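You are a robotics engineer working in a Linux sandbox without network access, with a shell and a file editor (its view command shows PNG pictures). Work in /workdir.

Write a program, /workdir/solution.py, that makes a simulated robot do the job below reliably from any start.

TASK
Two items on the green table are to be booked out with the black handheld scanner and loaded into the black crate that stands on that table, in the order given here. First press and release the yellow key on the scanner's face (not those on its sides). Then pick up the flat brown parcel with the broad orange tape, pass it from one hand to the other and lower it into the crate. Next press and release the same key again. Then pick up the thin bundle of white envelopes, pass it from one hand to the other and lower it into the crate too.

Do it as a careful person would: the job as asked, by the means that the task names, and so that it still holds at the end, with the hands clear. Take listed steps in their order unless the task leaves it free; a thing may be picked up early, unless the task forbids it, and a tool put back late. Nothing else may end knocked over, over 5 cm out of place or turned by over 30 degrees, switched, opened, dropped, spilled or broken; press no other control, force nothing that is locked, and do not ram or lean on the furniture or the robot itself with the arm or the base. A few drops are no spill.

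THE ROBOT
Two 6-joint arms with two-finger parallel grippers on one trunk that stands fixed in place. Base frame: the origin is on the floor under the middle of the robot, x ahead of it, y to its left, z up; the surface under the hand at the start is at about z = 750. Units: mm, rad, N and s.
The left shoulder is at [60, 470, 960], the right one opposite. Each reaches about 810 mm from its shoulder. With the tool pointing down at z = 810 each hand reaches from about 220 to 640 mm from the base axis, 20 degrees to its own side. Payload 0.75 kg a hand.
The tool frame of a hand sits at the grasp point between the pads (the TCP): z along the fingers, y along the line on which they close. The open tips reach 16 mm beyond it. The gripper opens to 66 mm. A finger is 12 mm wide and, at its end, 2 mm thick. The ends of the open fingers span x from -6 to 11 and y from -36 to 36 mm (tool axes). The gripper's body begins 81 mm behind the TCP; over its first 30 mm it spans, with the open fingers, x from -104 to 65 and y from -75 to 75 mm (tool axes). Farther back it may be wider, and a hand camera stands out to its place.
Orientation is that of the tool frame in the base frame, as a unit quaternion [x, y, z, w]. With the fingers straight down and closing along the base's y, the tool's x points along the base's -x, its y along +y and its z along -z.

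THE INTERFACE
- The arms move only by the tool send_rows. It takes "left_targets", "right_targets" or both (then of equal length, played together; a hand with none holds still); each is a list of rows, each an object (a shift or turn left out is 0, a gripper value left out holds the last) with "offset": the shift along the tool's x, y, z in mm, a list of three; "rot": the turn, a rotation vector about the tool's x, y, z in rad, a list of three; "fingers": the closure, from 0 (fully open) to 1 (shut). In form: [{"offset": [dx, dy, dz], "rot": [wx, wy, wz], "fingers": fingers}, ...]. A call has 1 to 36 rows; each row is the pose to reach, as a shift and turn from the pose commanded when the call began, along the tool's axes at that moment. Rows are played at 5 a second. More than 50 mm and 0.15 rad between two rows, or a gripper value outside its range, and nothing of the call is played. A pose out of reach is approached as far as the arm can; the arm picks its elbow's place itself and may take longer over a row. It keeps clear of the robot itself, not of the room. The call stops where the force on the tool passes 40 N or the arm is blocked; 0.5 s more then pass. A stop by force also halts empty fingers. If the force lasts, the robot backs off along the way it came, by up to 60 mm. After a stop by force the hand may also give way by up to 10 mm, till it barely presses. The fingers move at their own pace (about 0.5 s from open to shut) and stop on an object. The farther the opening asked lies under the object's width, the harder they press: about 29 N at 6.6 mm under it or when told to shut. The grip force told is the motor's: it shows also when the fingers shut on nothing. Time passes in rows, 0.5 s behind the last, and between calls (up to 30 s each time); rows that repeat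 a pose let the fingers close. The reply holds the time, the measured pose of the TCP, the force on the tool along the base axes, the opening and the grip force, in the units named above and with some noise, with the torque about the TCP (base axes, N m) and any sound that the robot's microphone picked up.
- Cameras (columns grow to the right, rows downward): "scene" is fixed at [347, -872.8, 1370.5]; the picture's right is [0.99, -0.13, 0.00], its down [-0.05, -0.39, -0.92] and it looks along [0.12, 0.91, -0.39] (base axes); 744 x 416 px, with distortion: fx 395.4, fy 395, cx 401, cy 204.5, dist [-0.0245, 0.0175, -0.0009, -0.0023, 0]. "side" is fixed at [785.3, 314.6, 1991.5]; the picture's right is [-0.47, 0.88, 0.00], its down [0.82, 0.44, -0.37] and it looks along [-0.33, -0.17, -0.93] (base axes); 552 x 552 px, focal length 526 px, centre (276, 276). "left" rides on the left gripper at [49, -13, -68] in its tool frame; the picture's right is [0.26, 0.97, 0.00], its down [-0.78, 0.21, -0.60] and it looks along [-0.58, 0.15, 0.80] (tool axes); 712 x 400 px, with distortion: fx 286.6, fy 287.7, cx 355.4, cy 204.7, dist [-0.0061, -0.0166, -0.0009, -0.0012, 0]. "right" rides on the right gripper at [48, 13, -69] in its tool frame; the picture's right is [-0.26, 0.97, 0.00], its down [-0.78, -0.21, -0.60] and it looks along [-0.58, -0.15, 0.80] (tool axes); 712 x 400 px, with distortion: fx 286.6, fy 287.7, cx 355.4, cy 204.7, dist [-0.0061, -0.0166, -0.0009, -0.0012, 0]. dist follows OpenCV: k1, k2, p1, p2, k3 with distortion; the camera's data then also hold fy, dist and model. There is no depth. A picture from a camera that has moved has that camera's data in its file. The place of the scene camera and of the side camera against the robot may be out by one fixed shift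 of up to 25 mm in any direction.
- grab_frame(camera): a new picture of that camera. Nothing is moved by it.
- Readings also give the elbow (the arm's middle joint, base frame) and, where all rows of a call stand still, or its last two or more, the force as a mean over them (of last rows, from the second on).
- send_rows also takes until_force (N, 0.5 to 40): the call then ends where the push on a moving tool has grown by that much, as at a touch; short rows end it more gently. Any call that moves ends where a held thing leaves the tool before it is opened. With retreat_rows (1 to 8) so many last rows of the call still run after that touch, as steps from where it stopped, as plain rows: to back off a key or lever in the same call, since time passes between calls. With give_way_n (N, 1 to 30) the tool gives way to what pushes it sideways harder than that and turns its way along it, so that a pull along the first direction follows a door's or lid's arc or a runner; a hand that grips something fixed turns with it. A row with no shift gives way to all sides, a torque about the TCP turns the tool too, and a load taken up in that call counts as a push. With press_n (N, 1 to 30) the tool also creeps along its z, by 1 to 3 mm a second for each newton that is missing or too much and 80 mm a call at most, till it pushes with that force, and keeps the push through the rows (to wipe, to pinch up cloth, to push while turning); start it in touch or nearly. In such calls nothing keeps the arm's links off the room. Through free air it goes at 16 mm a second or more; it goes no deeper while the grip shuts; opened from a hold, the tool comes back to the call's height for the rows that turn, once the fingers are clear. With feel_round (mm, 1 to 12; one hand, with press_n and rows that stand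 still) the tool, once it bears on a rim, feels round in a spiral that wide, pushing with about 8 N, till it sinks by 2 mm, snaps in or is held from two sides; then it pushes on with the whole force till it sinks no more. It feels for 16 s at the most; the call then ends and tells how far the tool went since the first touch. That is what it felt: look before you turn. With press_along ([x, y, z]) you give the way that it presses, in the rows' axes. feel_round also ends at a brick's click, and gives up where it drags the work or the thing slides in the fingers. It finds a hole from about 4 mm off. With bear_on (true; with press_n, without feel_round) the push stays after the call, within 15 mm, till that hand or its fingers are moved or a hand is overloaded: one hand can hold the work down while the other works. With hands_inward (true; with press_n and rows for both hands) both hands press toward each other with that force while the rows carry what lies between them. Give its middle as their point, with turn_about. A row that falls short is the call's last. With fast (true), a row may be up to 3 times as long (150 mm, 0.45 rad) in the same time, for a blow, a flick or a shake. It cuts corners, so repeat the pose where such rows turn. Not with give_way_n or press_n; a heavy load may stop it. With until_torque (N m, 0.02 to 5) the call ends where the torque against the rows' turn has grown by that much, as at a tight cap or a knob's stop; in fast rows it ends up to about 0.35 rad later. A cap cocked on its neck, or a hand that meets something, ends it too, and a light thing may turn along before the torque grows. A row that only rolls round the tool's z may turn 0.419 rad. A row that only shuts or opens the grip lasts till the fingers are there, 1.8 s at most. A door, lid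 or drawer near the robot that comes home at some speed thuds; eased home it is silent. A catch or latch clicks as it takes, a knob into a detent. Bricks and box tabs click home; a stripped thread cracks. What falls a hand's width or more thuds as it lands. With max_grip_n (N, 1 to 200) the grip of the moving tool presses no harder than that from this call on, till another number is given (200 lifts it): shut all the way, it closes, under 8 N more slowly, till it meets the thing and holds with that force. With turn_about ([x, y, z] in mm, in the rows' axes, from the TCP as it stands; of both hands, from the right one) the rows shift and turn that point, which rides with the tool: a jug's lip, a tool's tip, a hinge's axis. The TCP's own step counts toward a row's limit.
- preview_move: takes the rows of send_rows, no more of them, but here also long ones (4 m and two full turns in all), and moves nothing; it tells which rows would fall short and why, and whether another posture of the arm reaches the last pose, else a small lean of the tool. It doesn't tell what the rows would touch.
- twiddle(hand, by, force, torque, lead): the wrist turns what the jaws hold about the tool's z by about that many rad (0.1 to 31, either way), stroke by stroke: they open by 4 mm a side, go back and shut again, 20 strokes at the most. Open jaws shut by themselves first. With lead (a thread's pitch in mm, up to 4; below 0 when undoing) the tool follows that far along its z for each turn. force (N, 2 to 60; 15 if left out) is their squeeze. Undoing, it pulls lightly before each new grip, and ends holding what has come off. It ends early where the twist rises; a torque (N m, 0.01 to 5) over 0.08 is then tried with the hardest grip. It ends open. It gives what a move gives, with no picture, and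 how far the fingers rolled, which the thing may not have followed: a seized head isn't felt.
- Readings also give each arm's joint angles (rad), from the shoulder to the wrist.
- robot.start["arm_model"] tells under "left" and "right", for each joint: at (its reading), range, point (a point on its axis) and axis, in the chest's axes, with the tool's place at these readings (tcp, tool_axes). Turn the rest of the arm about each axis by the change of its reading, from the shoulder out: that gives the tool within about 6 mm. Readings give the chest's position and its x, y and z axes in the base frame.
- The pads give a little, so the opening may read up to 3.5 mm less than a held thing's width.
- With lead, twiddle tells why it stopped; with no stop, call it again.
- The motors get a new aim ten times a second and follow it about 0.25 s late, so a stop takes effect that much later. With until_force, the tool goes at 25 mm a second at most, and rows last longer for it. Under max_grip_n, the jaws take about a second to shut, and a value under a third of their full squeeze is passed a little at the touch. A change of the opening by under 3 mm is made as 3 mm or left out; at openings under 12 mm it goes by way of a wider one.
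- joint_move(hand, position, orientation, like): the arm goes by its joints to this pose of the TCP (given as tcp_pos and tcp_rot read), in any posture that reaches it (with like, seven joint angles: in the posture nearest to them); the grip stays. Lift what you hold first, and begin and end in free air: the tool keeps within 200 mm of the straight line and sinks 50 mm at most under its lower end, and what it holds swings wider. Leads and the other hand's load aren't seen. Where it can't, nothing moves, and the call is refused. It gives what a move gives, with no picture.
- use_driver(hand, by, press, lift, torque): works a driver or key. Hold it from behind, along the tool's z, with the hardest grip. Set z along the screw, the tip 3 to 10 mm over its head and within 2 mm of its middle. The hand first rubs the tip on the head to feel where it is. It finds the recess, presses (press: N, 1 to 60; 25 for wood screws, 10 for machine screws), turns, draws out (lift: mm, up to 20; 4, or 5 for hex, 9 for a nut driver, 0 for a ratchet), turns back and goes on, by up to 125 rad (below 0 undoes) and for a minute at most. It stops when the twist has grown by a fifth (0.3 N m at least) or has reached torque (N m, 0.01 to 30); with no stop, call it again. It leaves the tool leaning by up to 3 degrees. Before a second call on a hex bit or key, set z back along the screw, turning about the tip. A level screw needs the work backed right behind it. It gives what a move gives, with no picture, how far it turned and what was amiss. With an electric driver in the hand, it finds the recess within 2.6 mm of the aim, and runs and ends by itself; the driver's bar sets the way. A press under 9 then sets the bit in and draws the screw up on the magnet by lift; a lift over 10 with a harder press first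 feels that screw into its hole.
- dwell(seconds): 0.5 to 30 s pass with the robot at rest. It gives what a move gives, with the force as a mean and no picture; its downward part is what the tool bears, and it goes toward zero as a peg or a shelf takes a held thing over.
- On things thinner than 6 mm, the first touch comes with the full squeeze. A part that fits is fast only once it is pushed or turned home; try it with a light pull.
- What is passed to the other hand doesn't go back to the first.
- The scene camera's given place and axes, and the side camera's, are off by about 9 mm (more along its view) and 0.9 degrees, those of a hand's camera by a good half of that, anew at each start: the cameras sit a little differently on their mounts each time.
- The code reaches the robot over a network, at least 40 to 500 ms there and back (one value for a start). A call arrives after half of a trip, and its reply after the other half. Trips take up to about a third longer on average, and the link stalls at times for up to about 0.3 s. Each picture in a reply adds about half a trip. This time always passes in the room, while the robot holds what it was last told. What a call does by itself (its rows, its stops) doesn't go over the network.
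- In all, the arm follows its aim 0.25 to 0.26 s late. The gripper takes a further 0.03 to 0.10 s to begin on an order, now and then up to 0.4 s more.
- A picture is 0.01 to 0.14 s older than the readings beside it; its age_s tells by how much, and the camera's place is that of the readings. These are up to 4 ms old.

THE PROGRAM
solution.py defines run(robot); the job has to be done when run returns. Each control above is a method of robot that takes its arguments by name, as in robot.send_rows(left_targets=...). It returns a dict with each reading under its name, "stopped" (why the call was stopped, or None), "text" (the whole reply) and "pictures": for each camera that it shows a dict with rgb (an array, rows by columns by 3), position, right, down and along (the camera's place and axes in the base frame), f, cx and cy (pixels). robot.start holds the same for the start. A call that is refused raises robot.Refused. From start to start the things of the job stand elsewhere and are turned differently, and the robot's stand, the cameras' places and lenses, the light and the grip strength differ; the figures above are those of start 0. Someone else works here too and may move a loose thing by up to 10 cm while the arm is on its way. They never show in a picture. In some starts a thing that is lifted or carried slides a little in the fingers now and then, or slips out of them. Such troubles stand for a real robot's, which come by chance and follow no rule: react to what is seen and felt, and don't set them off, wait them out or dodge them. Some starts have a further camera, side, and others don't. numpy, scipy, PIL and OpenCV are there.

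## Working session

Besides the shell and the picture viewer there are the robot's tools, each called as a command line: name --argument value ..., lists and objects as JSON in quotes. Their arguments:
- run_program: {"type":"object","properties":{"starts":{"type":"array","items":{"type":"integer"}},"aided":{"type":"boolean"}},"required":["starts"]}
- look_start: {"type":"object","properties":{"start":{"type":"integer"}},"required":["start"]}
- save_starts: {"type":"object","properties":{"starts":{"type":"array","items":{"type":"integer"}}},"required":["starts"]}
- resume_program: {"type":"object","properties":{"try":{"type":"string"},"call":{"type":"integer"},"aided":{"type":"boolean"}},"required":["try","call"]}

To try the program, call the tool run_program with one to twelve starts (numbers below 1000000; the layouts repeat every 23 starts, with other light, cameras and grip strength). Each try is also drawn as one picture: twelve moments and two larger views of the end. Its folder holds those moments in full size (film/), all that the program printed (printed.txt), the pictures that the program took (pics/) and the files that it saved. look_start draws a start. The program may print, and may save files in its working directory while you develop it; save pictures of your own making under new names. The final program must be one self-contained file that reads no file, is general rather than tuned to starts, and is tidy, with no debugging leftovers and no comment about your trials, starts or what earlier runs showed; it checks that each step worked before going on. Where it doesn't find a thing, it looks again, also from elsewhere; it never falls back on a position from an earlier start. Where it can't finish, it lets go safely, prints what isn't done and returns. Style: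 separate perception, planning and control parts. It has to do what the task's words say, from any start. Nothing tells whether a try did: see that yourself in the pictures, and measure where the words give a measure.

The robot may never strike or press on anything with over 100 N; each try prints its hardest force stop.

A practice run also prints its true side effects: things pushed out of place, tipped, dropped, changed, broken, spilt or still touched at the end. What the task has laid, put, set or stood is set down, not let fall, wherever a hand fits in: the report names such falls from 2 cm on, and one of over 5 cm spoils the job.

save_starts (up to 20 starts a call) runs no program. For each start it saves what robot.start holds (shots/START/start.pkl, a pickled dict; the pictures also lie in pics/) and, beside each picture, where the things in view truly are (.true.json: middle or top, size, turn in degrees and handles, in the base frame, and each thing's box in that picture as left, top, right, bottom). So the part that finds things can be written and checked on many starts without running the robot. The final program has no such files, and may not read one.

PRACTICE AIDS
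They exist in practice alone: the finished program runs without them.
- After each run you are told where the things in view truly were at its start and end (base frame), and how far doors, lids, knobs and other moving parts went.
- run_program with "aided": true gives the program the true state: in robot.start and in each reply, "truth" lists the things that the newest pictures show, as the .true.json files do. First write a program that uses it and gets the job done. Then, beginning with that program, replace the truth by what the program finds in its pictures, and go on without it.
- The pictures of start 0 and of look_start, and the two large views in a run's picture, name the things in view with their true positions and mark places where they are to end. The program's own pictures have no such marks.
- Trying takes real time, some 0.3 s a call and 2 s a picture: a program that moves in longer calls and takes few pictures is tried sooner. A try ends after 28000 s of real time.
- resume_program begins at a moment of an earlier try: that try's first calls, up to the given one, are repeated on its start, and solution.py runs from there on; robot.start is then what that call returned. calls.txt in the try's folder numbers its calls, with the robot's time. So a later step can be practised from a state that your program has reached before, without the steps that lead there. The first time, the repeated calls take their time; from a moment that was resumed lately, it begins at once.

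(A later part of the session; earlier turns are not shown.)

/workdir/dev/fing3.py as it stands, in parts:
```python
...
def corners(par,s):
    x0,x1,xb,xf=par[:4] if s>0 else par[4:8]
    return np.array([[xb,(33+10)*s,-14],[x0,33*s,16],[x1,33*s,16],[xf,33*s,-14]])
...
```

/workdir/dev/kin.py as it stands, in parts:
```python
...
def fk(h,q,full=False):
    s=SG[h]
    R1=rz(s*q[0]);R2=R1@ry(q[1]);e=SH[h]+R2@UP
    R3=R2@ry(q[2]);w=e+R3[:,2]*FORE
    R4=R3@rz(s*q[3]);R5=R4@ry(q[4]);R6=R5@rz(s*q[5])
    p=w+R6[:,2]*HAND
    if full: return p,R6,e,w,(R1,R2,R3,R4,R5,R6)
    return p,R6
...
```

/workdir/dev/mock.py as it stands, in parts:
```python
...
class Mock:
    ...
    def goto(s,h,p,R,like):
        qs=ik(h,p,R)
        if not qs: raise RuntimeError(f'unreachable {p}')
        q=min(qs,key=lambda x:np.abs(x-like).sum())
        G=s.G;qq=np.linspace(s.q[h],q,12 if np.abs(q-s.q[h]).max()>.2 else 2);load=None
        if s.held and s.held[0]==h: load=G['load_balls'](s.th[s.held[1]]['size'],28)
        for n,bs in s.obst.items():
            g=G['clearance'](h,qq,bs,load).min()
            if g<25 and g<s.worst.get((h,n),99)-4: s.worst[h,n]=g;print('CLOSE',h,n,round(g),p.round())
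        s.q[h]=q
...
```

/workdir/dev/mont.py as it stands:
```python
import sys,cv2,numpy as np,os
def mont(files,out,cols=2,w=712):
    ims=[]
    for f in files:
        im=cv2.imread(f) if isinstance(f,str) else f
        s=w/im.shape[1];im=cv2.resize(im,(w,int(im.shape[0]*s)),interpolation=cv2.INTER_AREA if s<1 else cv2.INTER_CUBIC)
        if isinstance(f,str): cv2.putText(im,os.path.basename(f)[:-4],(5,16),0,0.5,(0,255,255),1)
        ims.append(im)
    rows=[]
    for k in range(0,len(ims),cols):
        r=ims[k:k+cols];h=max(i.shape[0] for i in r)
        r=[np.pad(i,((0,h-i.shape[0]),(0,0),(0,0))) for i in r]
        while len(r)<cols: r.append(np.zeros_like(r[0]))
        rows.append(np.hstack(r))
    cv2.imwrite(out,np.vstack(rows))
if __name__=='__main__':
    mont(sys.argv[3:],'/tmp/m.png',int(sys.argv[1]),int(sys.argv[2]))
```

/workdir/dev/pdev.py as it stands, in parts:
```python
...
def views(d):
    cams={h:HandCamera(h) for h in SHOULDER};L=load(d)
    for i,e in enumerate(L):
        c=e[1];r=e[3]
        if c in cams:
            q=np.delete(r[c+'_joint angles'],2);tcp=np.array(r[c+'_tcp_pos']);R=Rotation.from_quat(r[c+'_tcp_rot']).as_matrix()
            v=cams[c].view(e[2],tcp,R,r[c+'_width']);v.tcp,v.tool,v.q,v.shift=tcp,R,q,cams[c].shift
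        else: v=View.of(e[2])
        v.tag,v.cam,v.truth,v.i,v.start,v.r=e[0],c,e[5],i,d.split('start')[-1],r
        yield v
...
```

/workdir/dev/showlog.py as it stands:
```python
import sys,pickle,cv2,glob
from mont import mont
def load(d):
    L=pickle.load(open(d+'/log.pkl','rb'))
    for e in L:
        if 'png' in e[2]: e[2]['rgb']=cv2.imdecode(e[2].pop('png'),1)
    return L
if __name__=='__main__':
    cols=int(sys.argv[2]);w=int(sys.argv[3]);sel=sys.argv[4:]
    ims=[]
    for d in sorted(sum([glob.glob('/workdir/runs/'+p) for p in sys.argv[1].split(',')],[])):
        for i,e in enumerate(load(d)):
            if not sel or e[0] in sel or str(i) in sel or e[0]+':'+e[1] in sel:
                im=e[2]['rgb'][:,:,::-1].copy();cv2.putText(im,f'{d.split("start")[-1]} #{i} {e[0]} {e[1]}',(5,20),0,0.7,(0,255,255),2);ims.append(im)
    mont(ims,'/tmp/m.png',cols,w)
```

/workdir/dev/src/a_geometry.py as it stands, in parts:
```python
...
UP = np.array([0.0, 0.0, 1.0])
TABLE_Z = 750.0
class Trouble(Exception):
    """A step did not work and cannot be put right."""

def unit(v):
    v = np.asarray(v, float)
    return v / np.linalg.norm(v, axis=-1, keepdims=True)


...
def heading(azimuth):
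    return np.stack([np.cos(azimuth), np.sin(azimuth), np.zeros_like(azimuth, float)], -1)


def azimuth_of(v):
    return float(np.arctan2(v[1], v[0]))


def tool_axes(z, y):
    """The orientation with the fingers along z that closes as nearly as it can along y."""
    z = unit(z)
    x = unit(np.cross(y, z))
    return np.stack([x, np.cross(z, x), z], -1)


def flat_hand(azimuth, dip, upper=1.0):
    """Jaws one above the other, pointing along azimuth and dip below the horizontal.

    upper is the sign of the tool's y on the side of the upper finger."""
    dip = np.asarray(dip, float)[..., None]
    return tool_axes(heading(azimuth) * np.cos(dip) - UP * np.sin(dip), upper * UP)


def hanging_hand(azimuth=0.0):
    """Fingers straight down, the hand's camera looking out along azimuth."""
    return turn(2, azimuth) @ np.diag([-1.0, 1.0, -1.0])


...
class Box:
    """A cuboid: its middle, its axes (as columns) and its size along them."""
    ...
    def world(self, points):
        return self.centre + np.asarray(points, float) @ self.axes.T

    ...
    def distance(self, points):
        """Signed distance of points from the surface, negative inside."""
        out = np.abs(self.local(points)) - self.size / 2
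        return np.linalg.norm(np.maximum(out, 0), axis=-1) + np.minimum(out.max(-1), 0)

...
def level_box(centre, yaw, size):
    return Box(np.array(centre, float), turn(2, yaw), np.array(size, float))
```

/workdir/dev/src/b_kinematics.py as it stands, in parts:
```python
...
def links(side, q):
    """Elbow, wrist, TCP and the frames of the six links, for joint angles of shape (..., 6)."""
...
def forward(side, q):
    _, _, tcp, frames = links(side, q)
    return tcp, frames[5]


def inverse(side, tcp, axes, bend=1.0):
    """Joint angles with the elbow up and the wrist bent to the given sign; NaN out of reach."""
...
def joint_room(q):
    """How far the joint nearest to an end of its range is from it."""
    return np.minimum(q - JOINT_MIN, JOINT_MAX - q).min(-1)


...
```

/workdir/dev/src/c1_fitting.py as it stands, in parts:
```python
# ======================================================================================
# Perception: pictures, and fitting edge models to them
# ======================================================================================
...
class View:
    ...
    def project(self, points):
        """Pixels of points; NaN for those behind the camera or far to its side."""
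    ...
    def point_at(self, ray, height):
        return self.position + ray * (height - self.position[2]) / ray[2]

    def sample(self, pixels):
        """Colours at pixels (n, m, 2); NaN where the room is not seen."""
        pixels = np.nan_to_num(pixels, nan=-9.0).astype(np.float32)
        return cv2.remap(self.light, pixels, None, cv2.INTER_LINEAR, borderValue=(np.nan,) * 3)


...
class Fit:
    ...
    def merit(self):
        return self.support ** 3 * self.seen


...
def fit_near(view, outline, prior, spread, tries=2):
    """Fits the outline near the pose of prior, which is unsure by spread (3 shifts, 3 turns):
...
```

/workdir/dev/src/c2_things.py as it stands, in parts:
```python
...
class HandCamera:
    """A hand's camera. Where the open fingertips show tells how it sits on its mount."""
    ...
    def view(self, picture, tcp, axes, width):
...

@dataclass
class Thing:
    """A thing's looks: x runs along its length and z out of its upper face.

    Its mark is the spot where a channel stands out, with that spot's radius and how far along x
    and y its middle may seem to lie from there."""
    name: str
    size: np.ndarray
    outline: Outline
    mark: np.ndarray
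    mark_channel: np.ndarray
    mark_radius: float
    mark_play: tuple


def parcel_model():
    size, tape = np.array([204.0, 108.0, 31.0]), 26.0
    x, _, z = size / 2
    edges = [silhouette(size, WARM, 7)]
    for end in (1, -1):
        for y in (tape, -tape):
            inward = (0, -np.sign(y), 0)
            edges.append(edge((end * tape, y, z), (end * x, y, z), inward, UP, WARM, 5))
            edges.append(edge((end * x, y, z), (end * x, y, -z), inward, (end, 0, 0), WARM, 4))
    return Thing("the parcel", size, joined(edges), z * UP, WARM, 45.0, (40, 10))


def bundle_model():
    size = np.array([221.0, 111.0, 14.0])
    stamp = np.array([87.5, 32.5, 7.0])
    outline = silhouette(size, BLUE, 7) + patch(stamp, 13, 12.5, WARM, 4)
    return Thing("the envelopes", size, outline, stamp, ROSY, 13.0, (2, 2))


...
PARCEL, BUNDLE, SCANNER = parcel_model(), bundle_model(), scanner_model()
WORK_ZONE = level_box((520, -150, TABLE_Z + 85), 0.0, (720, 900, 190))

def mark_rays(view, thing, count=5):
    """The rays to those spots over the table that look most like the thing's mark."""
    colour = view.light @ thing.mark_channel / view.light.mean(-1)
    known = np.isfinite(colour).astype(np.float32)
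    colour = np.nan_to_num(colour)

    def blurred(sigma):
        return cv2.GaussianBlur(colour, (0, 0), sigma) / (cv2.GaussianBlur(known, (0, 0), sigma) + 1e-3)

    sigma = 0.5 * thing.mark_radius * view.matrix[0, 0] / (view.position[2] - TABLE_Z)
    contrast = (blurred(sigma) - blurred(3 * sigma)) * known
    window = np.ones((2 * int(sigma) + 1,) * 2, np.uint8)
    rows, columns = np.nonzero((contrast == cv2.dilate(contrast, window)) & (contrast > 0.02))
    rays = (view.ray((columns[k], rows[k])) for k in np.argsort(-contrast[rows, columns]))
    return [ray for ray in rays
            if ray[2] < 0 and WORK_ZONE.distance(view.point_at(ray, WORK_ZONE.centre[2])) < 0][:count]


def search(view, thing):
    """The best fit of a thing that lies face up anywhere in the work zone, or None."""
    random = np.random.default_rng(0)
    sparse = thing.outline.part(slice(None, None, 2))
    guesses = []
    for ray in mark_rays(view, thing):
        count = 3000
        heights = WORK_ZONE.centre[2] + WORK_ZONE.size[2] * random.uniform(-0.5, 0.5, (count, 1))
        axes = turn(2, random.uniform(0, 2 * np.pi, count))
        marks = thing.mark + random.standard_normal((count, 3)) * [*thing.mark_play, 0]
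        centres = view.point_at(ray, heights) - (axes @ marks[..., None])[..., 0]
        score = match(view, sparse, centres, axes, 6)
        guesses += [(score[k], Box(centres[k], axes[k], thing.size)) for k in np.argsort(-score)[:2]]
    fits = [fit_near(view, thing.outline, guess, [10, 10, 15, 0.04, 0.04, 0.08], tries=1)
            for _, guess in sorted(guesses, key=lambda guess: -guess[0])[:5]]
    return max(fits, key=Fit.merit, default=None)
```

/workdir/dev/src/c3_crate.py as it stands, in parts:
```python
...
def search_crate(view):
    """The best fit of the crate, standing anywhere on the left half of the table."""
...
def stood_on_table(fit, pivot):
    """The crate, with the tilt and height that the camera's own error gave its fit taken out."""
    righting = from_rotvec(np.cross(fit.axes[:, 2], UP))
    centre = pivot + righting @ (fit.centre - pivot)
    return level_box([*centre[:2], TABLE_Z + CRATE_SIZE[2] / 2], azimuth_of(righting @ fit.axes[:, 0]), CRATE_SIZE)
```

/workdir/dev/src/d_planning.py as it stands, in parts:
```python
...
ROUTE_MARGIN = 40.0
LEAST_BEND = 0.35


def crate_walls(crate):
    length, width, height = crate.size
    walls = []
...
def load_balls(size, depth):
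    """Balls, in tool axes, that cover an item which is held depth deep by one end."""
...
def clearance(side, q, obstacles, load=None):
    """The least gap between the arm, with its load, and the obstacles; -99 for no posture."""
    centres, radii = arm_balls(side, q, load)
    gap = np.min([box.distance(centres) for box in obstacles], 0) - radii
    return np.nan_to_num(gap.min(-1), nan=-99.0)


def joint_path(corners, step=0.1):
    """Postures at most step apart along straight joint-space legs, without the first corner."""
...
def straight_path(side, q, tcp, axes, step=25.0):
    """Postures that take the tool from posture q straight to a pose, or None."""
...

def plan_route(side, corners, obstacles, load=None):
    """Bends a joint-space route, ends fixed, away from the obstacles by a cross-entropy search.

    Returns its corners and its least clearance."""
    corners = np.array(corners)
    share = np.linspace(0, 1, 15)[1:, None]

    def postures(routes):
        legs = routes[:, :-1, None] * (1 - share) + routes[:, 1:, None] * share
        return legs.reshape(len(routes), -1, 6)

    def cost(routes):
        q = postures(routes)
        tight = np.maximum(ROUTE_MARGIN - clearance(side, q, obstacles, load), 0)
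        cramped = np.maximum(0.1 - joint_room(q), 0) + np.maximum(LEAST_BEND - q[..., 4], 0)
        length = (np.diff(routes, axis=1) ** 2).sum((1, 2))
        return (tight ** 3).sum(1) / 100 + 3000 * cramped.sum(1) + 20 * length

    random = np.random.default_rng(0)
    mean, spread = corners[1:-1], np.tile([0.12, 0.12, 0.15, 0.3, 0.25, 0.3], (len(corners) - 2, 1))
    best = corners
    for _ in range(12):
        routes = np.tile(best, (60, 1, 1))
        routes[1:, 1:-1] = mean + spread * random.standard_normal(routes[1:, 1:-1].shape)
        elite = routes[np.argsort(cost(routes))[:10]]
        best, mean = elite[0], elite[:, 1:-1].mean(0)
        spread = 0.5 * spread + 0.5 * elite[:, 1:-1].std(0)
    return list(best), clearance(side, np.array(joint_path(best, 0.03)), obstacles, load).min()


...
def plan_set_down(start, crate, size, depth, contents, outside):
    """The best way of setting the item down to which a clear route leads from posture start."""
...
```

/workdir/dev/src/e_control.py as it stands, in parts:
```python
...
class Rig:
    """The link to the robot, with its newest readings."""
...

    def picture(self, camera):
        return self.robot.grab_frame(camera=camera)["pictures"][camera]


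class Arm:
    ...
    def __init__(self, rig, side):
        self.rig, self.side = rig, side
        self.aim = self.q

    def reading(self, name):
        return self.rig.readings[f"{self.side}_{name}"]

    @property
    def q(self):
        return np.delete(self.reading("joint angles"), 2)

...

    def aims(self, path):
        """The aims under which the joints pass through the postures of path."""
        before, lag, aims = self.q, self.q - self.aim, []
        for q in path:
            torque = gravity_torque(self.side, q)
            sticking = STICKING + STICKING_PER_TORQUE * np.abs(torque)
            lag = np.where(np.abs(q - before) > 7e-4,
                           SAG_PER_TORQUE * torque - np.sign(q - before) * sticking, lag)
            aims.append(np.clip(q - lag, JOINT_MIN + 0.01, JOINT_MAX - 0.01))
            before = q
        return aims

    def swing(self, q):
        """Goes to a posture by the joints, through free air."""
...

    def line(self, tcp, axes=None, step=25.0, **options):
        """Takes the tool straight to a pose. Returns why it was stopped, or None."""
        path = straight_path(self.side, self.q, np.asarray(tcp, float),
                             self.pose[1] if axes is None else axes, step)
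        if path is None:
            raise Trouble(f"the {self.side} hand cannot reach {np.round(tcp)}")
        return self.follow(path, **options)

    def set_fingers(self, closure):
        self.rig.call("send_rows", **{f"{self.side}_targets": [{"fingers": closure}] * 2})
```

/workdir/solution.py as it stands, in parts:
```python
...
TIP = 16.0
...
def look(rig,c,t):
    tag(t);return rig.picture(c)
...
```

View /tmp/m.png

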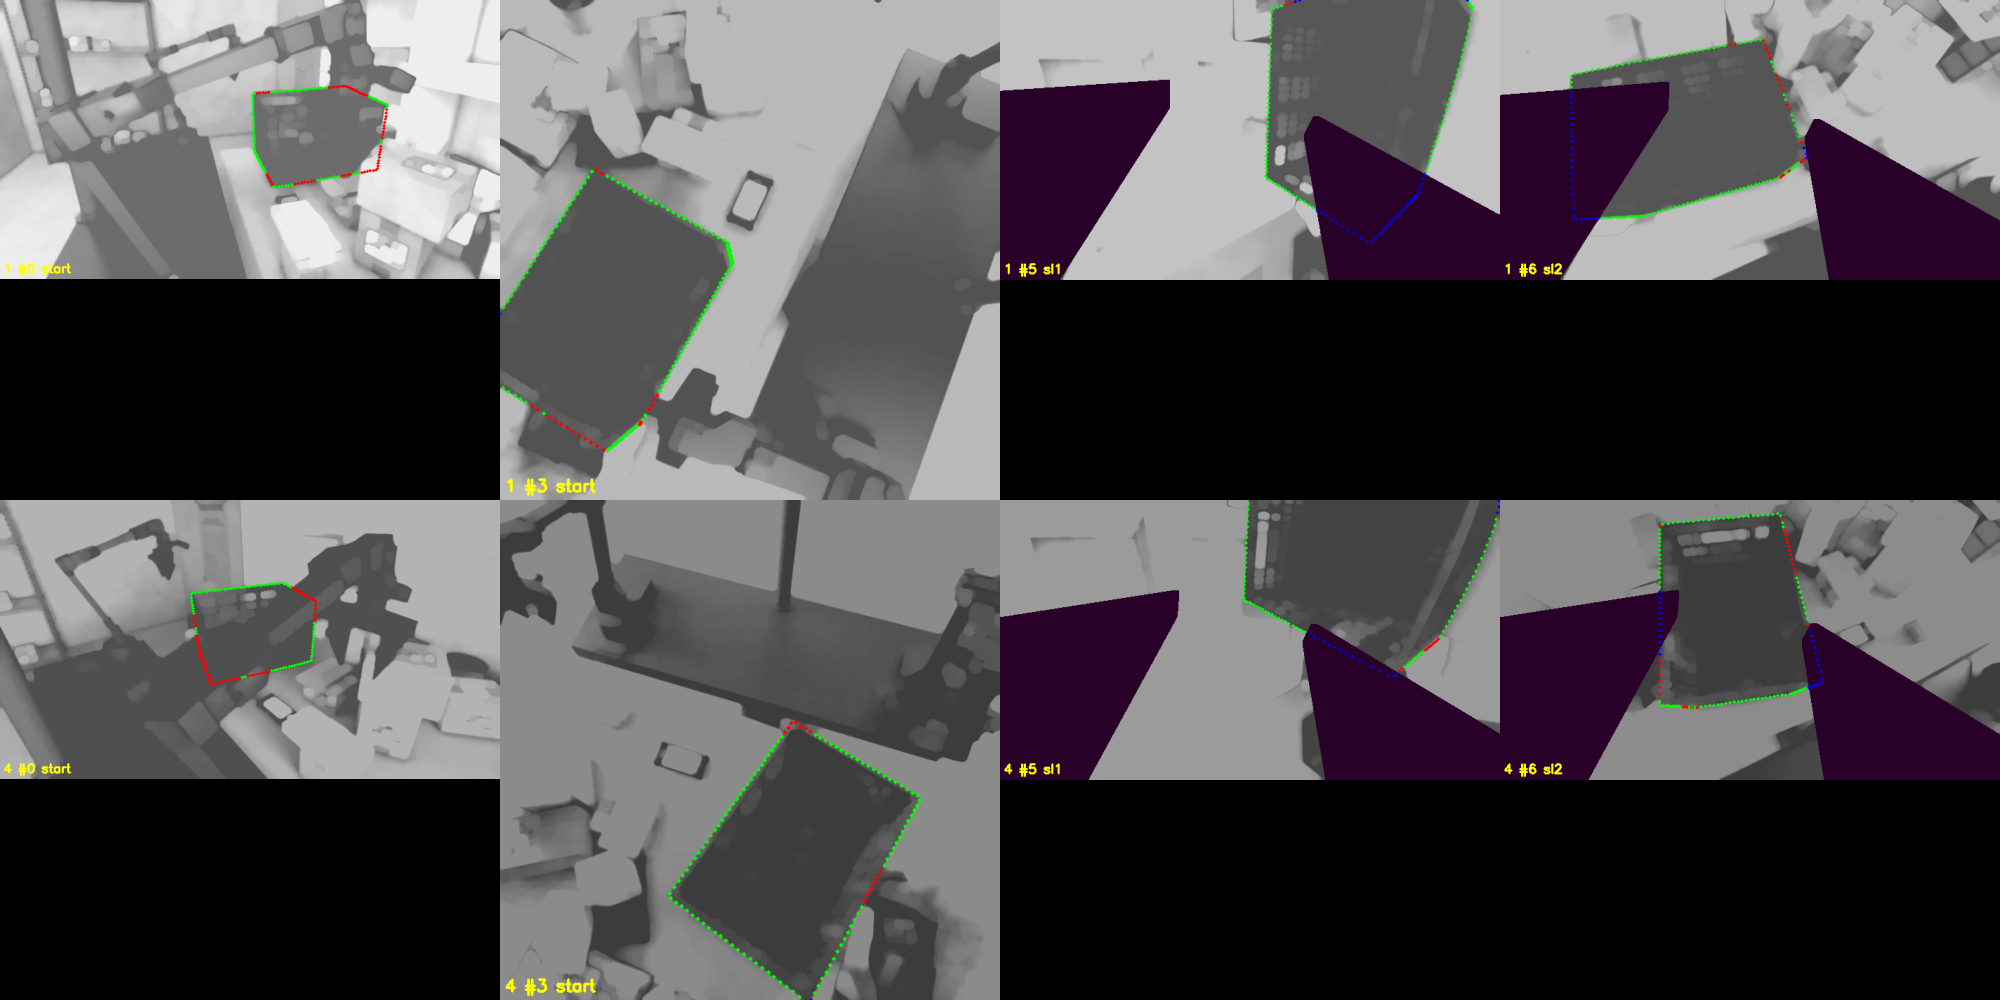

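```bash
cd /workdir/dev; cat > vopt.py <<'E'
from pdev import *
import json
exec(open('src/d_planning.py').read())
np.set_printoptions(precision=2)
st=pickle.load(open('/workdir/shots/0/start.pkl','rb'))
crates=[]
for i in range(23):
    for f in glob.glob(f'/workdir/shots/{i}/pics/*scene.true.json')+glob.glob(f'/workdir/shots/{i}/pics/*left.true.json'):
        t=[t for t in json.load(open(f))['things'] if t['name']==CR]
        if t: crates.append(level_box(t[0]['centre'],np.radians(t[0]['yaw']),t[0]['size']));break
pickle.dump([(c.centre,c.yaw) for c in crates],open('crates.pkl','wb'))
u=np.linspace(-1,1,9)
rim=np.array([[[a*241,s*169,151] for a in u] for s in (1,-1)]+[[[s*241,a*169,151] for a in u] for s in (1,-1)])
P=np.array([c.world(rim) for c in crates])
def opt(side,roll):
    tcp=np.array(st[side+'_tcp_pos']);R=Rotation.from_quat(st[side+'_tcp_rot']).as_matrix()
    h=HandCamera(side);h.backdrops=[0]*8;v=h.view(st['pictures'][side],tcp,R,66)
    v=replace(v,position=(v.position-tcp)@R,axes=R.T@v.axes)
    def score(q):
        p,A=forward(side,q);px=v.project((P-p)@A);ok=np.isfinite(v.sample(px.reshape(len(P),-1,2))[...,0]).reshape(P.shape[:3])&(px[...,1]>10)
        s=ok.mean(-1);w=links(side,q)[1]
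        val=np.sqrt(s).mean()+0.3*np.sqrt(s).mean(-1).min()-2e-4*np.linalg.norm(p-[600,260,1052])
        return val-5*max(0,.25-joint_room(q))-5*max(0,.55-q[2])-max(0,abs(q[5]-roll)-.5)-3*max(0,.5-q[4])-max(0,abs(q[3])-1)-.01*max(0,150-w[0])-.01*max(0,1200-p[2]),s.mean(),s.min()
    rng=np.random.default_rng(0);m=np.array([.45 if side=='left' else .9,-.2,.8,0,1.4,roll]);sd=np.array([.3,.3,.3,.4,.4,.3])
    for it in range(25):
        X=m+sd*rng.standard_normal((150,6));S=np.array([score(x)[0] for x in X]);e=X[np.argsort(-S)[:15]];m=e.mean(0);sd=.5*sd+.5*e.std(0)
    print(side,roll,m,score(m),forward(side,m)[0].round(),links(side,m)[1].round())
for side in ('left','right'):
    for roll in (-2.6,-1.5,0,1.5,2.6): opt(side,roll)
print(inverse('left',np.array([340,110,1230.]),flat_hand(-np.pi/2,0,-1)),inverse('right',np.array([340,-74,1230.]),flat_hand(np.pi/2,0,1)))
E
python vopt.py
```

```text
left -2.6 [ 0.06 -0.33  0.79 -0.01  1.66 -2.67] (np.float64(1.1214378403258045), np.float64(0.9118357487922705), np.float64(0.4444444444444444)) [ 324.  456. 1427.] [ 154.  464. 1532.]
left -1.5 [ 0.05 -0.49  1.13 -0.22  1.78 -1.8 ] (np.float64(1.1100002212392739), np.float64(0.8973429951690823), np.float64(0.4444444444444444)) [ 282.  502. 1345.] [ 152.  466. 1493.]
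left 0 [ 0.59 -0.54  1.33 -0.17  1.88 -0.2 ] (np.float64(1.046504319248325), np.float64(0.7934782608695651), np.float64(0.4444444444444444)) [ 243.  386. 1283.] [ 151.  409. 1459.]
left 1.5 [ 0.29 -0.38  0.91  0.31  1.6   1.97] (np.float64(1.125098629048629), np.float64(0.9082125603864735), np.float64(0.5555555555555556)) [ 290.  338. 1417.] [ 154.  442. 1519.]
left 2.6 [ 0.74 -0.33  0.91 -0.17  1.54  2.26] (np.float64(1.1233021063808022), np.float64(0.9033816425120773), np.float64(0.4444444444444444)) [ 299.  297. 1409.] [ 153.  385. 1513.]
right -2.6 [ 0.32  0.1   1.04  0.3   1.12 -2.13] (np.float64(1.1877859914996478), np.float64(1.0), np.float64(1.0)) [ 529. -257. 1258.] [ 403. -356. 1378.]
right -1.5 [ 0.61 -0.05  1.19 -0.11  1.1  -1.66] (np.float64(1.1925978662332455), np.float64(1.0), np.float64(1.0)) [ 461. -214. 1262.] [ 322. -287. 1386.]
right 0 [ 1.01 -0.23  1.01  0.08  1.65 -0.48] (np.float64(1.1597478693775776), np.float64(0.9939613526570049), np.float64(0.8888888888888888)) [ 222. -181. 1328.] [ 166. -299. 1479.]
right 1.5 [ 0.97 -0.07  1.    0.46  1.27  1.32] (np.float64(1.1566919933289845), np.float64(0.9794685990338164), np.float64(0.6666666666666666)) [ 231.  -69. 1341.] [ 217. -240. 1443.]
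right 2.6 [ 0.75 -0.23  0.94  0.29  1.21  2.21] (np.float64(1.1354989590935418), np.float64(0.9722222222222223), np.float64(0.6666666666666666)) [ 293. -181. 1432.] [ 196. -344. 1494.]
[ 0.52 -0.12  1.8   1.64  1.05 -0.13] [ 0.61 -0.05  1.73  1.65  0.96 -0.13]
```

```bash
cd /workdir/dev; python - <<'E'
s=open('src/d_planning.py').read()
s=s.replace('''        cramped = np.maximum(0.1 - joint_room(q), 0) + np.maximum(LEAST_BEND - q[..., 4], 0)
        length = (np.diff(routes, axis=1) ** 2).sum((1, 2))
        return (tight ** 3).sum(1) / 100 + 3000 * cramped.sum(1) + 20 * length
''','''        cramped = np.maximum(0.1 - joint_room(q), 0) + np.maximum(LEAST_BEND - bend * q[..., 4], 0) * abs(bend)
        on_edge = 0 if load is None else (forward(side, q)[1][..., 2, 0] ** 2).mean(1)
        length = (np.diff(routes, axis=1) ** 2).sum((1, 2))
        return (tight ** 3).sum(1) / 100 + 3000 * cramped.sum(1) + 300 * on_edge + 20 * length
''')
s=s.replace('''    corners = np.array(corners)
    share =''','''    corners = np.array(corners)
    bend = np.sign(corners[[0, -1], 4]).mean()
    share =''')
s=s.replace('''@dataclass
class SetDown:''','''def plan_transit(side, start, goal, load=None):
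    """The corners of a route between two raised postures that stays over all that is on the table."""
    direct = np.array([start] + joint_path([start, goal]))
    if (clearance(side, direct, [CLUTTER], load).min() > ROUTE_MARGIN / 2
            and (start[4] * goal[4] < 0 or np.abs(direct[:, 4]).min() > LEAST_BEND)):
        return [start, goal]
    return plan_route(side, np.linspace(start, goal, 4), [CLUTTER], load)[0]


@dataclass
class Pinch:
    """How a hand takes a flat item by one end, with one finger above it and one below.

    spot is where the TCP goes, along runs from there to the item's other end, and up out of its
    upper face."""
    spot: np.ndarray
    along: np.ndarray
    up: np.ndarray
    dip: float
    upper: float

    @classmethod
    def on(cls, item, thing, toward, dip, upper):
        """By the end at which the hand points most nearly along the azimuth toward."""
        along = item.axes[:, 0] * np.sign(item.axes[:, 0] @ heading(toward))
        spot = item.centre - along * (thing.size[0] / 2 - thing.depth)
        return cls(spot, along, item.axes[:, 2] * np.sign(item.axes[2, 2]), dip, upper)

    def pose(self, back, high, dip):
        axes = tool_axes(self.along * np.cos(dip) - self.up * np.sin(dip), self.upper * self.up)
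        return self.spot - back * self.along + high * self.up + 0.15 * high * axes[:, 0], axes

    def overhead(self):
        return self.pose(110, CLUTTER.top + 110 - self.spot[2], 0.5)

    def near(self):
        return self.pose(80, 110, 0.35)

    def lined_up(self, back):
        return self.pose(back * np.cos(self.dip), back * np.sin(self.dip), self.dip)

    def lifted(self):
        return self.pose(0, 50, 0.0)

    def carried(self):
        return self.pose(100, CLUTTER.top + 130 - self.spot[2], 0.0)


def plan_pick(start, item, thing, obstacles):
    """The flattest pinch that the right arm can make, and the overhead posture to begin it from."""
    for dip in np.radians([0, 5, 10, 15, 20, 25]):
        for toward in (PICK_AZIMUTH, PICK_AZIMUTH + np.pi):
            pinch = Pinch.on(item, thing, toward, dip, 1.0)
            overheads = [inverse("right", *pinch.overhead(), bend) for bend in (1.0, -1.0)]
            for overhead in sorted((q for q in overheads if not np.isnan(q[0])),
                                   key=lambda q: np.abs(q - start).sum()):
                path = path_through("right", overhead, [pinch.near(), pinch.lined_up(65), pinch.lined_up(0),
                                                        pinch.lifted(), pinch.carried()])
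                if (path is not None and joint_room(path).min() > 0.08 and np.abs(path[:, 4]).min() > 0.2
                        and clearance("right", path, obstacles).min() > 18):
                    return pinch, overhead
    raise Trouble(f"the right hand cannot get at an end of {thing.name}")


@dataclass
class SetDown:''')
s=s.replace('''def plan_route(''','''def path_through(side, q, poses):
    """Postures that take the tool from posture q straight from pose to pose, or None."""
    path = [q]
    for pose in poses:
        leg = straight_path(side, path[-1], *pose)
        if leg is None:
            return None
        path += leg
    return np.array(path)


def plan_route(''')
s=s.replace('''LEAST_BEND = 0.35
''','''LEAST_BEND = 0.35
PICK_AZIMUTH = np.radians(45)
TABLE = level_box((600, 0, TABLE_Z - 50), 0.0, (1200, 2000, 100))
CLUTTER = level_box((750, 0, TABLE_Z), 0.0, (1100, 2000, 620))
''')
open('src/d_planning.py','w').write(s)

s=open('src/c2_things.py').read()
s=s.replace('''    and y its middle may seem to lie from there."""''','''    and y its middle may seem to lie from there. depth is how far in from an end it is held."""''')
s=s.replace("    mark_play: tuple\n","    mark_play: tuple\n    depth: float = 0.0\n")
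s=s.replace("45.0, (40, 10))","45.0, (40, 10), depth=28.0)").replace("13.0, (2, 2))","13.0, (2, 2), depth=22.0)")
s=s.replace("def mark_rays(view, thing, count=5):","def mark_rays(view, thing, zone, count=5):").replace("those spots over the table that","those spots in a zone that")
s=s.replace('''    return [ray for ray in rays
            if ray[2] < 0 and WORK_ZONE.distance(view.point_at(ray, WORK_ZONE.centre[2])) < 0][:count]''','''    return [ray for ray in rays if ray[2] < 0 and zone.distance(view.point_at(ray, zone.centre[2])) < 0][:count]''')
s=s.replace("def search(view, thing):","def search(view, thing, zone):").replace("anywhere in the work zone","anywhere in a zone").replace("mark_rays(view, thing):","mark_rays(view, thing, zone):")
s=s.replace("heights = WORK_ZONE.centre[2] + WORK_ZONE.size[2]","heights = zone.centre[2] + zone.size[2]")
open('src/c2_things.py','w').write(s)

s=open('src/e_control.py').read()
s=s.replace('''    def picture(self, camera):
        return self.robot.grab_frame(camera=camera)["pictures"][camera]

''','')
s=s.replace('''        self.aim = self.q

''','''        self.aim = self.q
        self.camera = HandCamera(side)
        self.camera.view(rig.readings["pictures"][side], *self.pose, self.width)

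''',1)
s=s.replace('''    def aims(self, path):''','''    def look(self):
        picture = self.rig.robot.grab_frame(camera=self.side)["pictures"][self.side]
        return self.camera.view(picture, *self.pose, self.width)

    def aims(self, path):''')
s=s.replace('''    def line(self,''','''    def travel(self, corners):
        """Goes through the corners of a route. Rows cannot tell a straight wrist which way to bend,
        so that stretch is crossed by the joints."""
        path = joint_path([self.q, *corners[1:]], 0.08)
        if self.q[4] * path[-1][4] < 0:
            bend = np.sign(self.q[4])
            before = [q for q in path if bend * q[4] > 0.3]
            path = [q for q in path if bend * q[4] < -0.3] or path[-1:]
            self.expect_free(self.follow(before))
            self.swing(path.pop(0))
        self.expect_free(self.follow(path))

    def transit(self, goal, load=None):
        self.travel(plan_transit(self.side, self.q, goal, load))

    def expect_free(self, stopped):
        if stopped:
            raise Missed(f"the {self.side} arm was stopped: {stopped}")

    def go(self, pose, step=30.0, **options):
        """Takes the tool straight to a pose, through free air."""
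        self.expect_free(self.line(*pose, step=step, **options))

    def line(self,''')
open('src/e_control.py','w').write(s)
s=open('src/a_geometry.py').read()
s=s.replace('''def unit(v):''','''class Missed(Trouble):
    """One try at a step did not work."""


def unit(v):''')
open('src/a_geometry.py','w').write(s)
E
cat > src/f_task.py <<'E'


# ======================================================================================
# The job
# ======================================================================================

HANDOVER = np.array([340.0, 0.0, 1230.0])
FINGERTIPS = np.array([3.5, 0.0, TIP])
LOOKOUTS = [((300, -160, 1170), 0.0), ((260, -340, 1170), 0.0), ((330, -40, 1200), 0.0), ((420, -220, 1200), 0.0)]
CRATE_LOOKOUTS = {"left": np.array([[0.29, -0.38, 0.91, 0.31, 1.6, 1.97], [0.05, -0.49, 1.13, -0.22, 1.78, -1.8]]),
                  "right": np.array([[1.01, -0.23, 1.01, 0.08, 1.65, -0.48], [0.61, -0.05, 1.19, -0.11, 1.1, -1.66]])}


class Job:
    def __init__(self, robot):
        self.rig = Rig(robot)
        self.left, self.right = self.rig.left, self.rig.right
        self.crate = self.scanner = None
        self.contents = []

    def find(self, thing):
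        for place, azimuth in LOOKOUTS:
            self.right.transit(inverse("right", np.array(place, float), hanging_hand(azimuth)))
            fit = search(self.right.look(), thing, WORK_ZONE)
            if fit and fit.support > 0.72 and fit.seen > 0.8:
                return fit
        raise Trouble(f"{thing.name} cannot be found")

    def track(self, arm, thing, prior, shift, tilt, least=0.55):
        fit = fit_near(arm.look(), thing.outline, prior, [shift] * 3 + [tilt] * 3, tries=3)
        if fit.support < least or fit.seen < 0.4:
            raise Missed(f"{thing.name} is not where it was")
        return fit

    def find_crate(self, arm):
        crates = []
        for q in CRATE_LOOKOUTS[arm.side]:
            arm.transit(q)
            fit = search_crate(arm.look())
            crates.append((fit.merit(), stood_on_table(fit, arm.pose[0])))
        return max(crates, key=lambda crate: crate[0])[1]

    def press_key(self):
        arm = self.right
        scanner = self.find(SCANNER)
        axes = hanging_hand((azimuth_of(scanner.axes[:, 0]) % np.pi) - np.pi / 2)

        def over_key(high, back=0.0):
            return scanner.centre - axes @ (FINGERTIPS + [-back, 0, high]), axes

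        arm.go(over_key(150, 30))
        scanner = self.track(arm, SCANNER, scanner, 14, 0.05)
        arm.go(over_key(70, 20), fingers=1)
        scanner = self.track(arm, SCANNER, scanner, 7, 0.04)
        arm.go(over_key(25), step=10)
        scanner = self.track(arm, SCANNER, scanner, 3, 0.03)
        arm.go(over_key(12), step=8)
        arm.line(*over_key(-6), step=6)
        arm.go(over_key(45))
        arm.look()
        self.scanner = Box(scanner.centre + scanner.axes @ [59, 0, -10.5], scanner.axes, SCANNER.size)
        arm.go(over_key(CLUTTER.top + 70 - scanner.centre[2], 60), step=40, fingers=0)

    def pick_up(self, thing):
        arm = self.right
        item = self.find(thing)
        pinch, overhead = plan_pick(arm.q, item, thing, [TABLE, self.scanner] + crate_walls(self.crate))

        def follow(shift, tilt, least):
            fit = self.track(arm, thing, item, shift, tilt, least)
            return fit, Pinch.on(fit, thing, azimuth_of(pinch.along), pinch.dip, pinch.upper)

        arm.transit(overhead)
        item, pinch = follow(15, 0.06, 0.55)
        arm.go(pinch.near())
        item, pinch = follow(8, 0.04, 0.55)
        arm.go(pinch.lined_up(65), step=20)
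        item, pinch = follow(3, 0.015, 0.2)
        arm.go(pinch.lined_up(0), step=12)
        arm.set_fingers(1)
        self.expect_held(arm, thing)
        arm.go(pinch.lifted(), step=12)
        arm.look()
        self.expect_held(arm, thing)
        arm.go(pinch.carried())
        self.expect_held(arm, thing)

    def expect_held(self, arm, thing):
        if not -6 < arm.width - thing.size[2] < 10:
            arm.look()
            raise Missed(f"the {arm.side} hand does not hold {thing.name}")

    def hand_over(self, thing):
        giver, taker = self.right, self.left
        reach = thing.size[0] / 2 - thing.depth
        offer = inverse("right", HANDOVER - [0, reach, 0], flat_hand(np.pi / 2, 0.0))
        giver.transit(offer, load_balls(thing.size, thing.depth))
        giver.look()
        self.expect_held(giver, thing)
        tcp, axes = giver.pose
        item = Box(tcp + reach * axes[:, 2], axes[:, [2, 0, 1]], thing.size)
        if thing is BUNDLE:
            item.axes = item.axes
        pinch = Pinch.on(item, thing, -np.pi / 2, 0.0, -1.0)

        def follow(shift, tilt, least):
            fit = self.track(taker, thing, item, shift, tilt, least)
            return fit, Pinch.on(fit, thing, -np.pi / 2, 0.0, -1.0)

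        taker.transit(inverse("left", *pinch.pose(120, 110, 0.3)))
        item, pinch = follow(16, 0.09, 0.5)
        taker.go(pinch.pose(80, 55, 0.15))
        item, pinch = follow(6, 0.03, 0.4)
        taker.go(pinch.lined_up(65), step=20)
        item, pinch = follow(3, 0.015, 0.2)
        taker.go(pinch.lined_up(0), step=12)
        taker.look()
        taker.set_fingers(1)
        self.expect_held(taker, thing)
        giver.set_fingers(0)
        tcp, axes = giver.pose
        giver.go((tcp - 60 * axes[:, 2], axes), step=15)
        giver.go((tcp - 120 * axes[:, 2] + 70 * UP, flat_hand(np.pi / 2, 0.25)))
        giver.look()
        taker.look()
        self.expect_held(taker, thing)
        giver.transit(inverse("right", np.array([260, -340, 1200.0]), hanging_hand()))

    def set_down(self, thing):
        arm = self.left
        plan = plan_set_down(arm.q, self.crate, thing.size, thing.depth, self.contents, [])
        arm.travel(plan.route[:3])
        arm.look()
        self.expect_held(arm, thing)
        arm.travel(plan.route[2:])
        arm.look()
        tcp, axes = plan.touch
        arm.line(tcp + 25 * UP, axes, step=8)
        arm.line(tcp - 25 * UP, axes, step=4, until_force=9)
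        arm.look()
        arm.set_fingers(0)
        arm.line(*plan.finish, step=10)
        arm.look()
        arm.line(*plan.clear, step=10)
        out, _ = plan_route("left", [arm.q, plan.route[3], plan.route[2]], crate_walls(self.crate))
        arm.travel(out)
        arm.look()
        arm.transit(CRATE_LOOKOUTS["left"][0])
        fit = search(arm.look(), thing, Box(self.crate.centre - 120 * UP, self.crate.axes, self.crate.size * [1.2, 1.2, 0.3]))
        self.contents.append(Box(fit.centre, fit.axes, thing.size) if fit and fit.support > 0.7 else plan.resting)

    def do(self):
        self.find_crate(self.right)
        self.crate = self.find_crate(self.left)
        for thing in (PARCEL, BUNDLE):
            self.press_key()
            self.pick_up(thing)
            self.hand_over(thing)
            self.set_down(thing)


def run(robot):
    try:
        Job(robot).do()
    except Trouble as trouble:
        print("Not done:", trouble)
E
cat > devlog.py <<'E'


# ---- development only: logging proxy ----
import pickle, time, sys
np.set_printoptions(precision=1, suppress=True, linewidth=200)
def _tag():
    f = sys._getframe(1); out = []
    while f:
        if isinstance(f.f_locals.get('self'), Job) and f.f_code.co_name not in ('do', 'track', 'follow', 'attempt'):
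            out.append(f)
        f = f.f_back
    if not out: return 'start'
    th = [g.f_locals['thing'].name[4] for g in out if isinstance(g.f_locals.get('thing'), Thing)]
    return out[0].f_code.co_name + ('.' + th[0] if th else '')
class Logged:
    def __init__(s, robot):
        s.robot = robot; s.start = robot.start; s.Refused = robot.Refused; s.log = []; s.last = robot.start
        s.truth = {}; s.n = 0; s.see(robot.start); s.fits = []; s.calls = []
        for c, P in robot.start['pictures'].items(): s.keep(c, P, robot.start)
    def keep(s, c, P, r):
        P = dict(P); P['png'] = cv2.imencode('.png', P.pop('rgb'))[1]
        s.log.append((_tag(), c, P, {k: v for k, v in s.last.items() if k not in ('pictures', 'truth', 'text')}, r.get('truth'), dict(s.truth), []))
    def see(s, r):
        for t in r.get('truth') or []:
            o = s.truth.get(t['name'])
            if o and (np.linalg.norm(np.subtract(o['centre'], t['centre'])) > 2 or abs(o.get('yaw', 0) - t.get('yaw', 0)) > 1):
                print('      moved', t['name'][:12], o['centre'], '->', t['centre'], t.get('yaw'), t.get('tilt'), t.get('foot_top_z'))
            s.truth[t['name']] = t
    def grab_frame(s, camera):
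        s.n += 1
        r = s.robot.grab_frame(camera=camera); print(f'  [{s.n}] pic {len(s.log)} {_tag()} {camera}'); s.see(r); s.keep(camera, r['pictures'][camera], r); return r
    def __getattr__(s, name):
        def f(**kw):
            s.n += 1
            try: r = getattr(s.robot, name)(**kw)
            except s.Refused as e:
                print(f'[{s.n}] REFUSED', name, str(e)[:300]); raise
            s.last = r
            hands = [kw['hand']] if 'hand' in kw else [h for h in ('left', 'right') if h + '_targets' in kw] or ['left', 'right']
            ex = {k: str(v)[:110] for k, v in r.items() if not k.startswith(('left', 'right', 'chest', 'text', 'truth', 'pictures', 'clock', 'stopped in')) and v}
            for h in hands:
                print(f"[{s.n}] {r['clock']:.1f} {_tag()} {name[:5]} {h[0]} p={r[h+'_tcp_pos']} F={r[h+'_wrist_force']} w={r[h+'_width']}", ex or '')
            s.see(r); return r
        return f
    def save(s): pickle.dump(s.log, open('log.pkl', 'wb'))
_depth = [0]
def _wrap(name, fn):
    def g(view, *a, **k):
        _depth[0] += 1
        try: fit = fn(view, *a, **k)
        finally: _depth[0] -= 1
        if _depth[0] == 0:
            out = CRATE_OUTLINE if name == 'search_crate' else getattr(a[0], 'outline', a[0])
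            key = {id(PARCEL.outline): 'orange-taped parcel', id(BUNDLE.outline): 'bundle of envelopes', id(SCANNER.outline): 'front scan key', id(CRATE_OUTLINE): 'upper black crate'}.get(id(out))
            if key and fit is None: print('      FIT', name, key[:6], None)
            elif key:
                t = LOG.truth.get(key); prior = a[1] if name == 'fit_near' else None
                print('      FIT', name, key[:6], f'sup {fit.support:.2f} seen {fit.seen:.2f}', fit.centre, 'yaw', round(np.degrees(azimuth_of(fit.axes[:, 0]))), 'up', np.degrees(fit.axes[:2, 2]),
                      *(('d', fit.centre - prior.centre) if prior else ()), *(('err', fit.centre - t['centre']) if t else ()))
                LOG.log[-1][6].append((key, fit.centre, fit.axes, fit.support, fit.seen, prior and (prior.centre, prior.axes, a[2])))
        return fit
    return g
for _n in ('fit_near', 'search', 'search_crate'): globals()[_n] = _wrap(_n, globals()[_n])
def _show(name, fn):
    def g(*a, **k):
        r = fn(*a, **k)
        if name == 'plan_pick': print('      PLAN pick dip', np.degrees(r[0].dip), r[1] * 10)
        if name == 'plan_set_down': print('      PLAN down rest', r.resting.centre, round(np.degrees(r.resting.yaw)), 'touch', r.touch[0], 'finish', r.finish[0], 'q', r.route[-1] * 10)
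        if name == 'stood_on_table':
            t = LOG.truth.get('upper black crate')
            print('      CRATE', r.centre, round(np.degrees(r.yaw), 1), *(('err', r.centre[:2] - t['centre'][:2], round((np.degrees(r.yaw) - t['yaw'] + 90) % 180 - 90, 1)) if t else ()))
        return r
    return g
for _n in ('plan_pick', 'plan_set_down', 'stood_on_table'): globals()[_n] = _show(_n, globals()[_n])
_run = run
def run(robot):
    global LOG
    LOG = Logged(robot)
    try: _run(LOG)
    finally: LOG.save()
E
cat > build.sh <<'E'
#!/bin/bash
# build.sh [extra parts] -> /workdir/solution.py
cd /workdir/dev; cat src/[a-f]*.py "$@" > /workdir/solution.py
E
./build.sh devlog.py
cat > mock2.py <<'E'
"""Runs solution.py on the kinematic mock with perception replaced by the truth."""
from mock import *
import os,time,io,contextlib
os.chdir('/tmp')
for i in sys.argv[1:]:
    G={'__name__':'sol'};import types;mod=types.ModuleType('sol');sys.modules['sol']=mod;G=mod.__dict__
    exec(''.join(open(f).read() for f in sorted(glob.glob('/workdir/dev/src/[a-f]*.py'))),G)
    m=Mock(int(i));N={'the parcel':'orange-taped parcel','the envelopes':'bundle of envelopes','the scanner':'front scan key'}
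    def truth(n):
        t=m.th[n]
        if n=='front scan key': return G['Fit'](np.array(t['centre'])+[0,0,1.],G['turn'](2,np.pi/2),1,1)
        if m.held and m.held[1]==n:
            p,R=fk(m.held[0],m.q[m.held[0]]);return G['Fit'](np.array(t['centre']),R[:,[2,0,1]],1,1)
        return G['Fit'](np.array(t['centre']),G['turn'](2,np.radians(t['yaw'])),1,1)
    O={id(G[k].outline):N[G[k].name] for k in ('PARCEL','BUNDLE','SCANNER')};O[id(G['CRATE_OUTLINE'])]='upper black crate'
    G['search']=lambda v,th,z: truth(N[th.name]) if z is G['WORK_ZONE'] else None
    G['fit_near']=lambda v,o,*a,**k: truth(O[id(o)])
    G['search_crate']=lambda v: truth('upper black crate')
    G['HandCamera'].view=lambda *a,**k: None
    pp=G['plan_pick']
    def plan_pick(*a):
        r=pp(*a);print(' dip',round(np.degrees(r[0].dip)),np.sign(r[1][4]),end='');return r
    G['plan_pick']=plan_pick
    t0=time.time();print('start',i,end='');G['run'](m);print(' t',round(m.t),'cpu',round(time.time()-t0))
E
python - <<'E'
s=open('/workdir/dev/mock.py').read()
s=s.replace("g<25 and","g<18 and").replace("print('CLOSE',h,n,round(g),p.round())","print('\\n  CLOSE',h,n,round(g),p.round(),end='')")
open('/workdir/dev/mock.py','w').write(s)
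E
python mock2.py 0 1 2
```

```text
start 0
  CLOSE right scanner 18 [ 464. -137.  805.]
  CLOSE right scanner 12 [ 462. -137.  799.]
  CLOSE right scanner 7 [ 464. -139.  794.]
  CLOSE right scanner 3 [ 464. -140.  790.]
  CLOSE right scanner -2 [ 464. -140.  786.]
  CLOSE right scanner -6 [ 465. -141.  781.]
  CLOSE right table 14 [ 465. -141.  781.]Not done: the right hand cannot reach [ 404. -139. 1146.]
 t 39 cpu 0
start 1
  CLOSE right scanner 18 [414. -87. 805.]
  CLOSE right scanner 12 [412. -88. 799.]
  CLOSE right scanner 7 [414. -89. 794.]
  CLOSE right scanner 3 [414. -90. 790.]
  CLOSE right scanner -2 [415. -90. 785.]
  CLOSE right scanner -6 [415. -90. 781.]
  CLOSE right table 14 [415. -90. 781.]Not done: the right hand cannot reach [ 354.  -89. 1146.]
 t 38 cpu 0
start 2
  CLOSE right scanner 17 [ 464. -187.  805.]
  CLOSE right scanner 11 [ 462. -188.  799.]
  CLOSE right scanner 5 [ 464. -190.  793.]
  CLOSE right scanner -1 [ 464. -190.  787.]
  CLOSE right scanner -7 [ 464. -191.  781.]
  CLOSE right table 14 [ 464. -191.  781.]Not done: the right hand cannot get at an end of the parcel
 t 42 cpu 0
```

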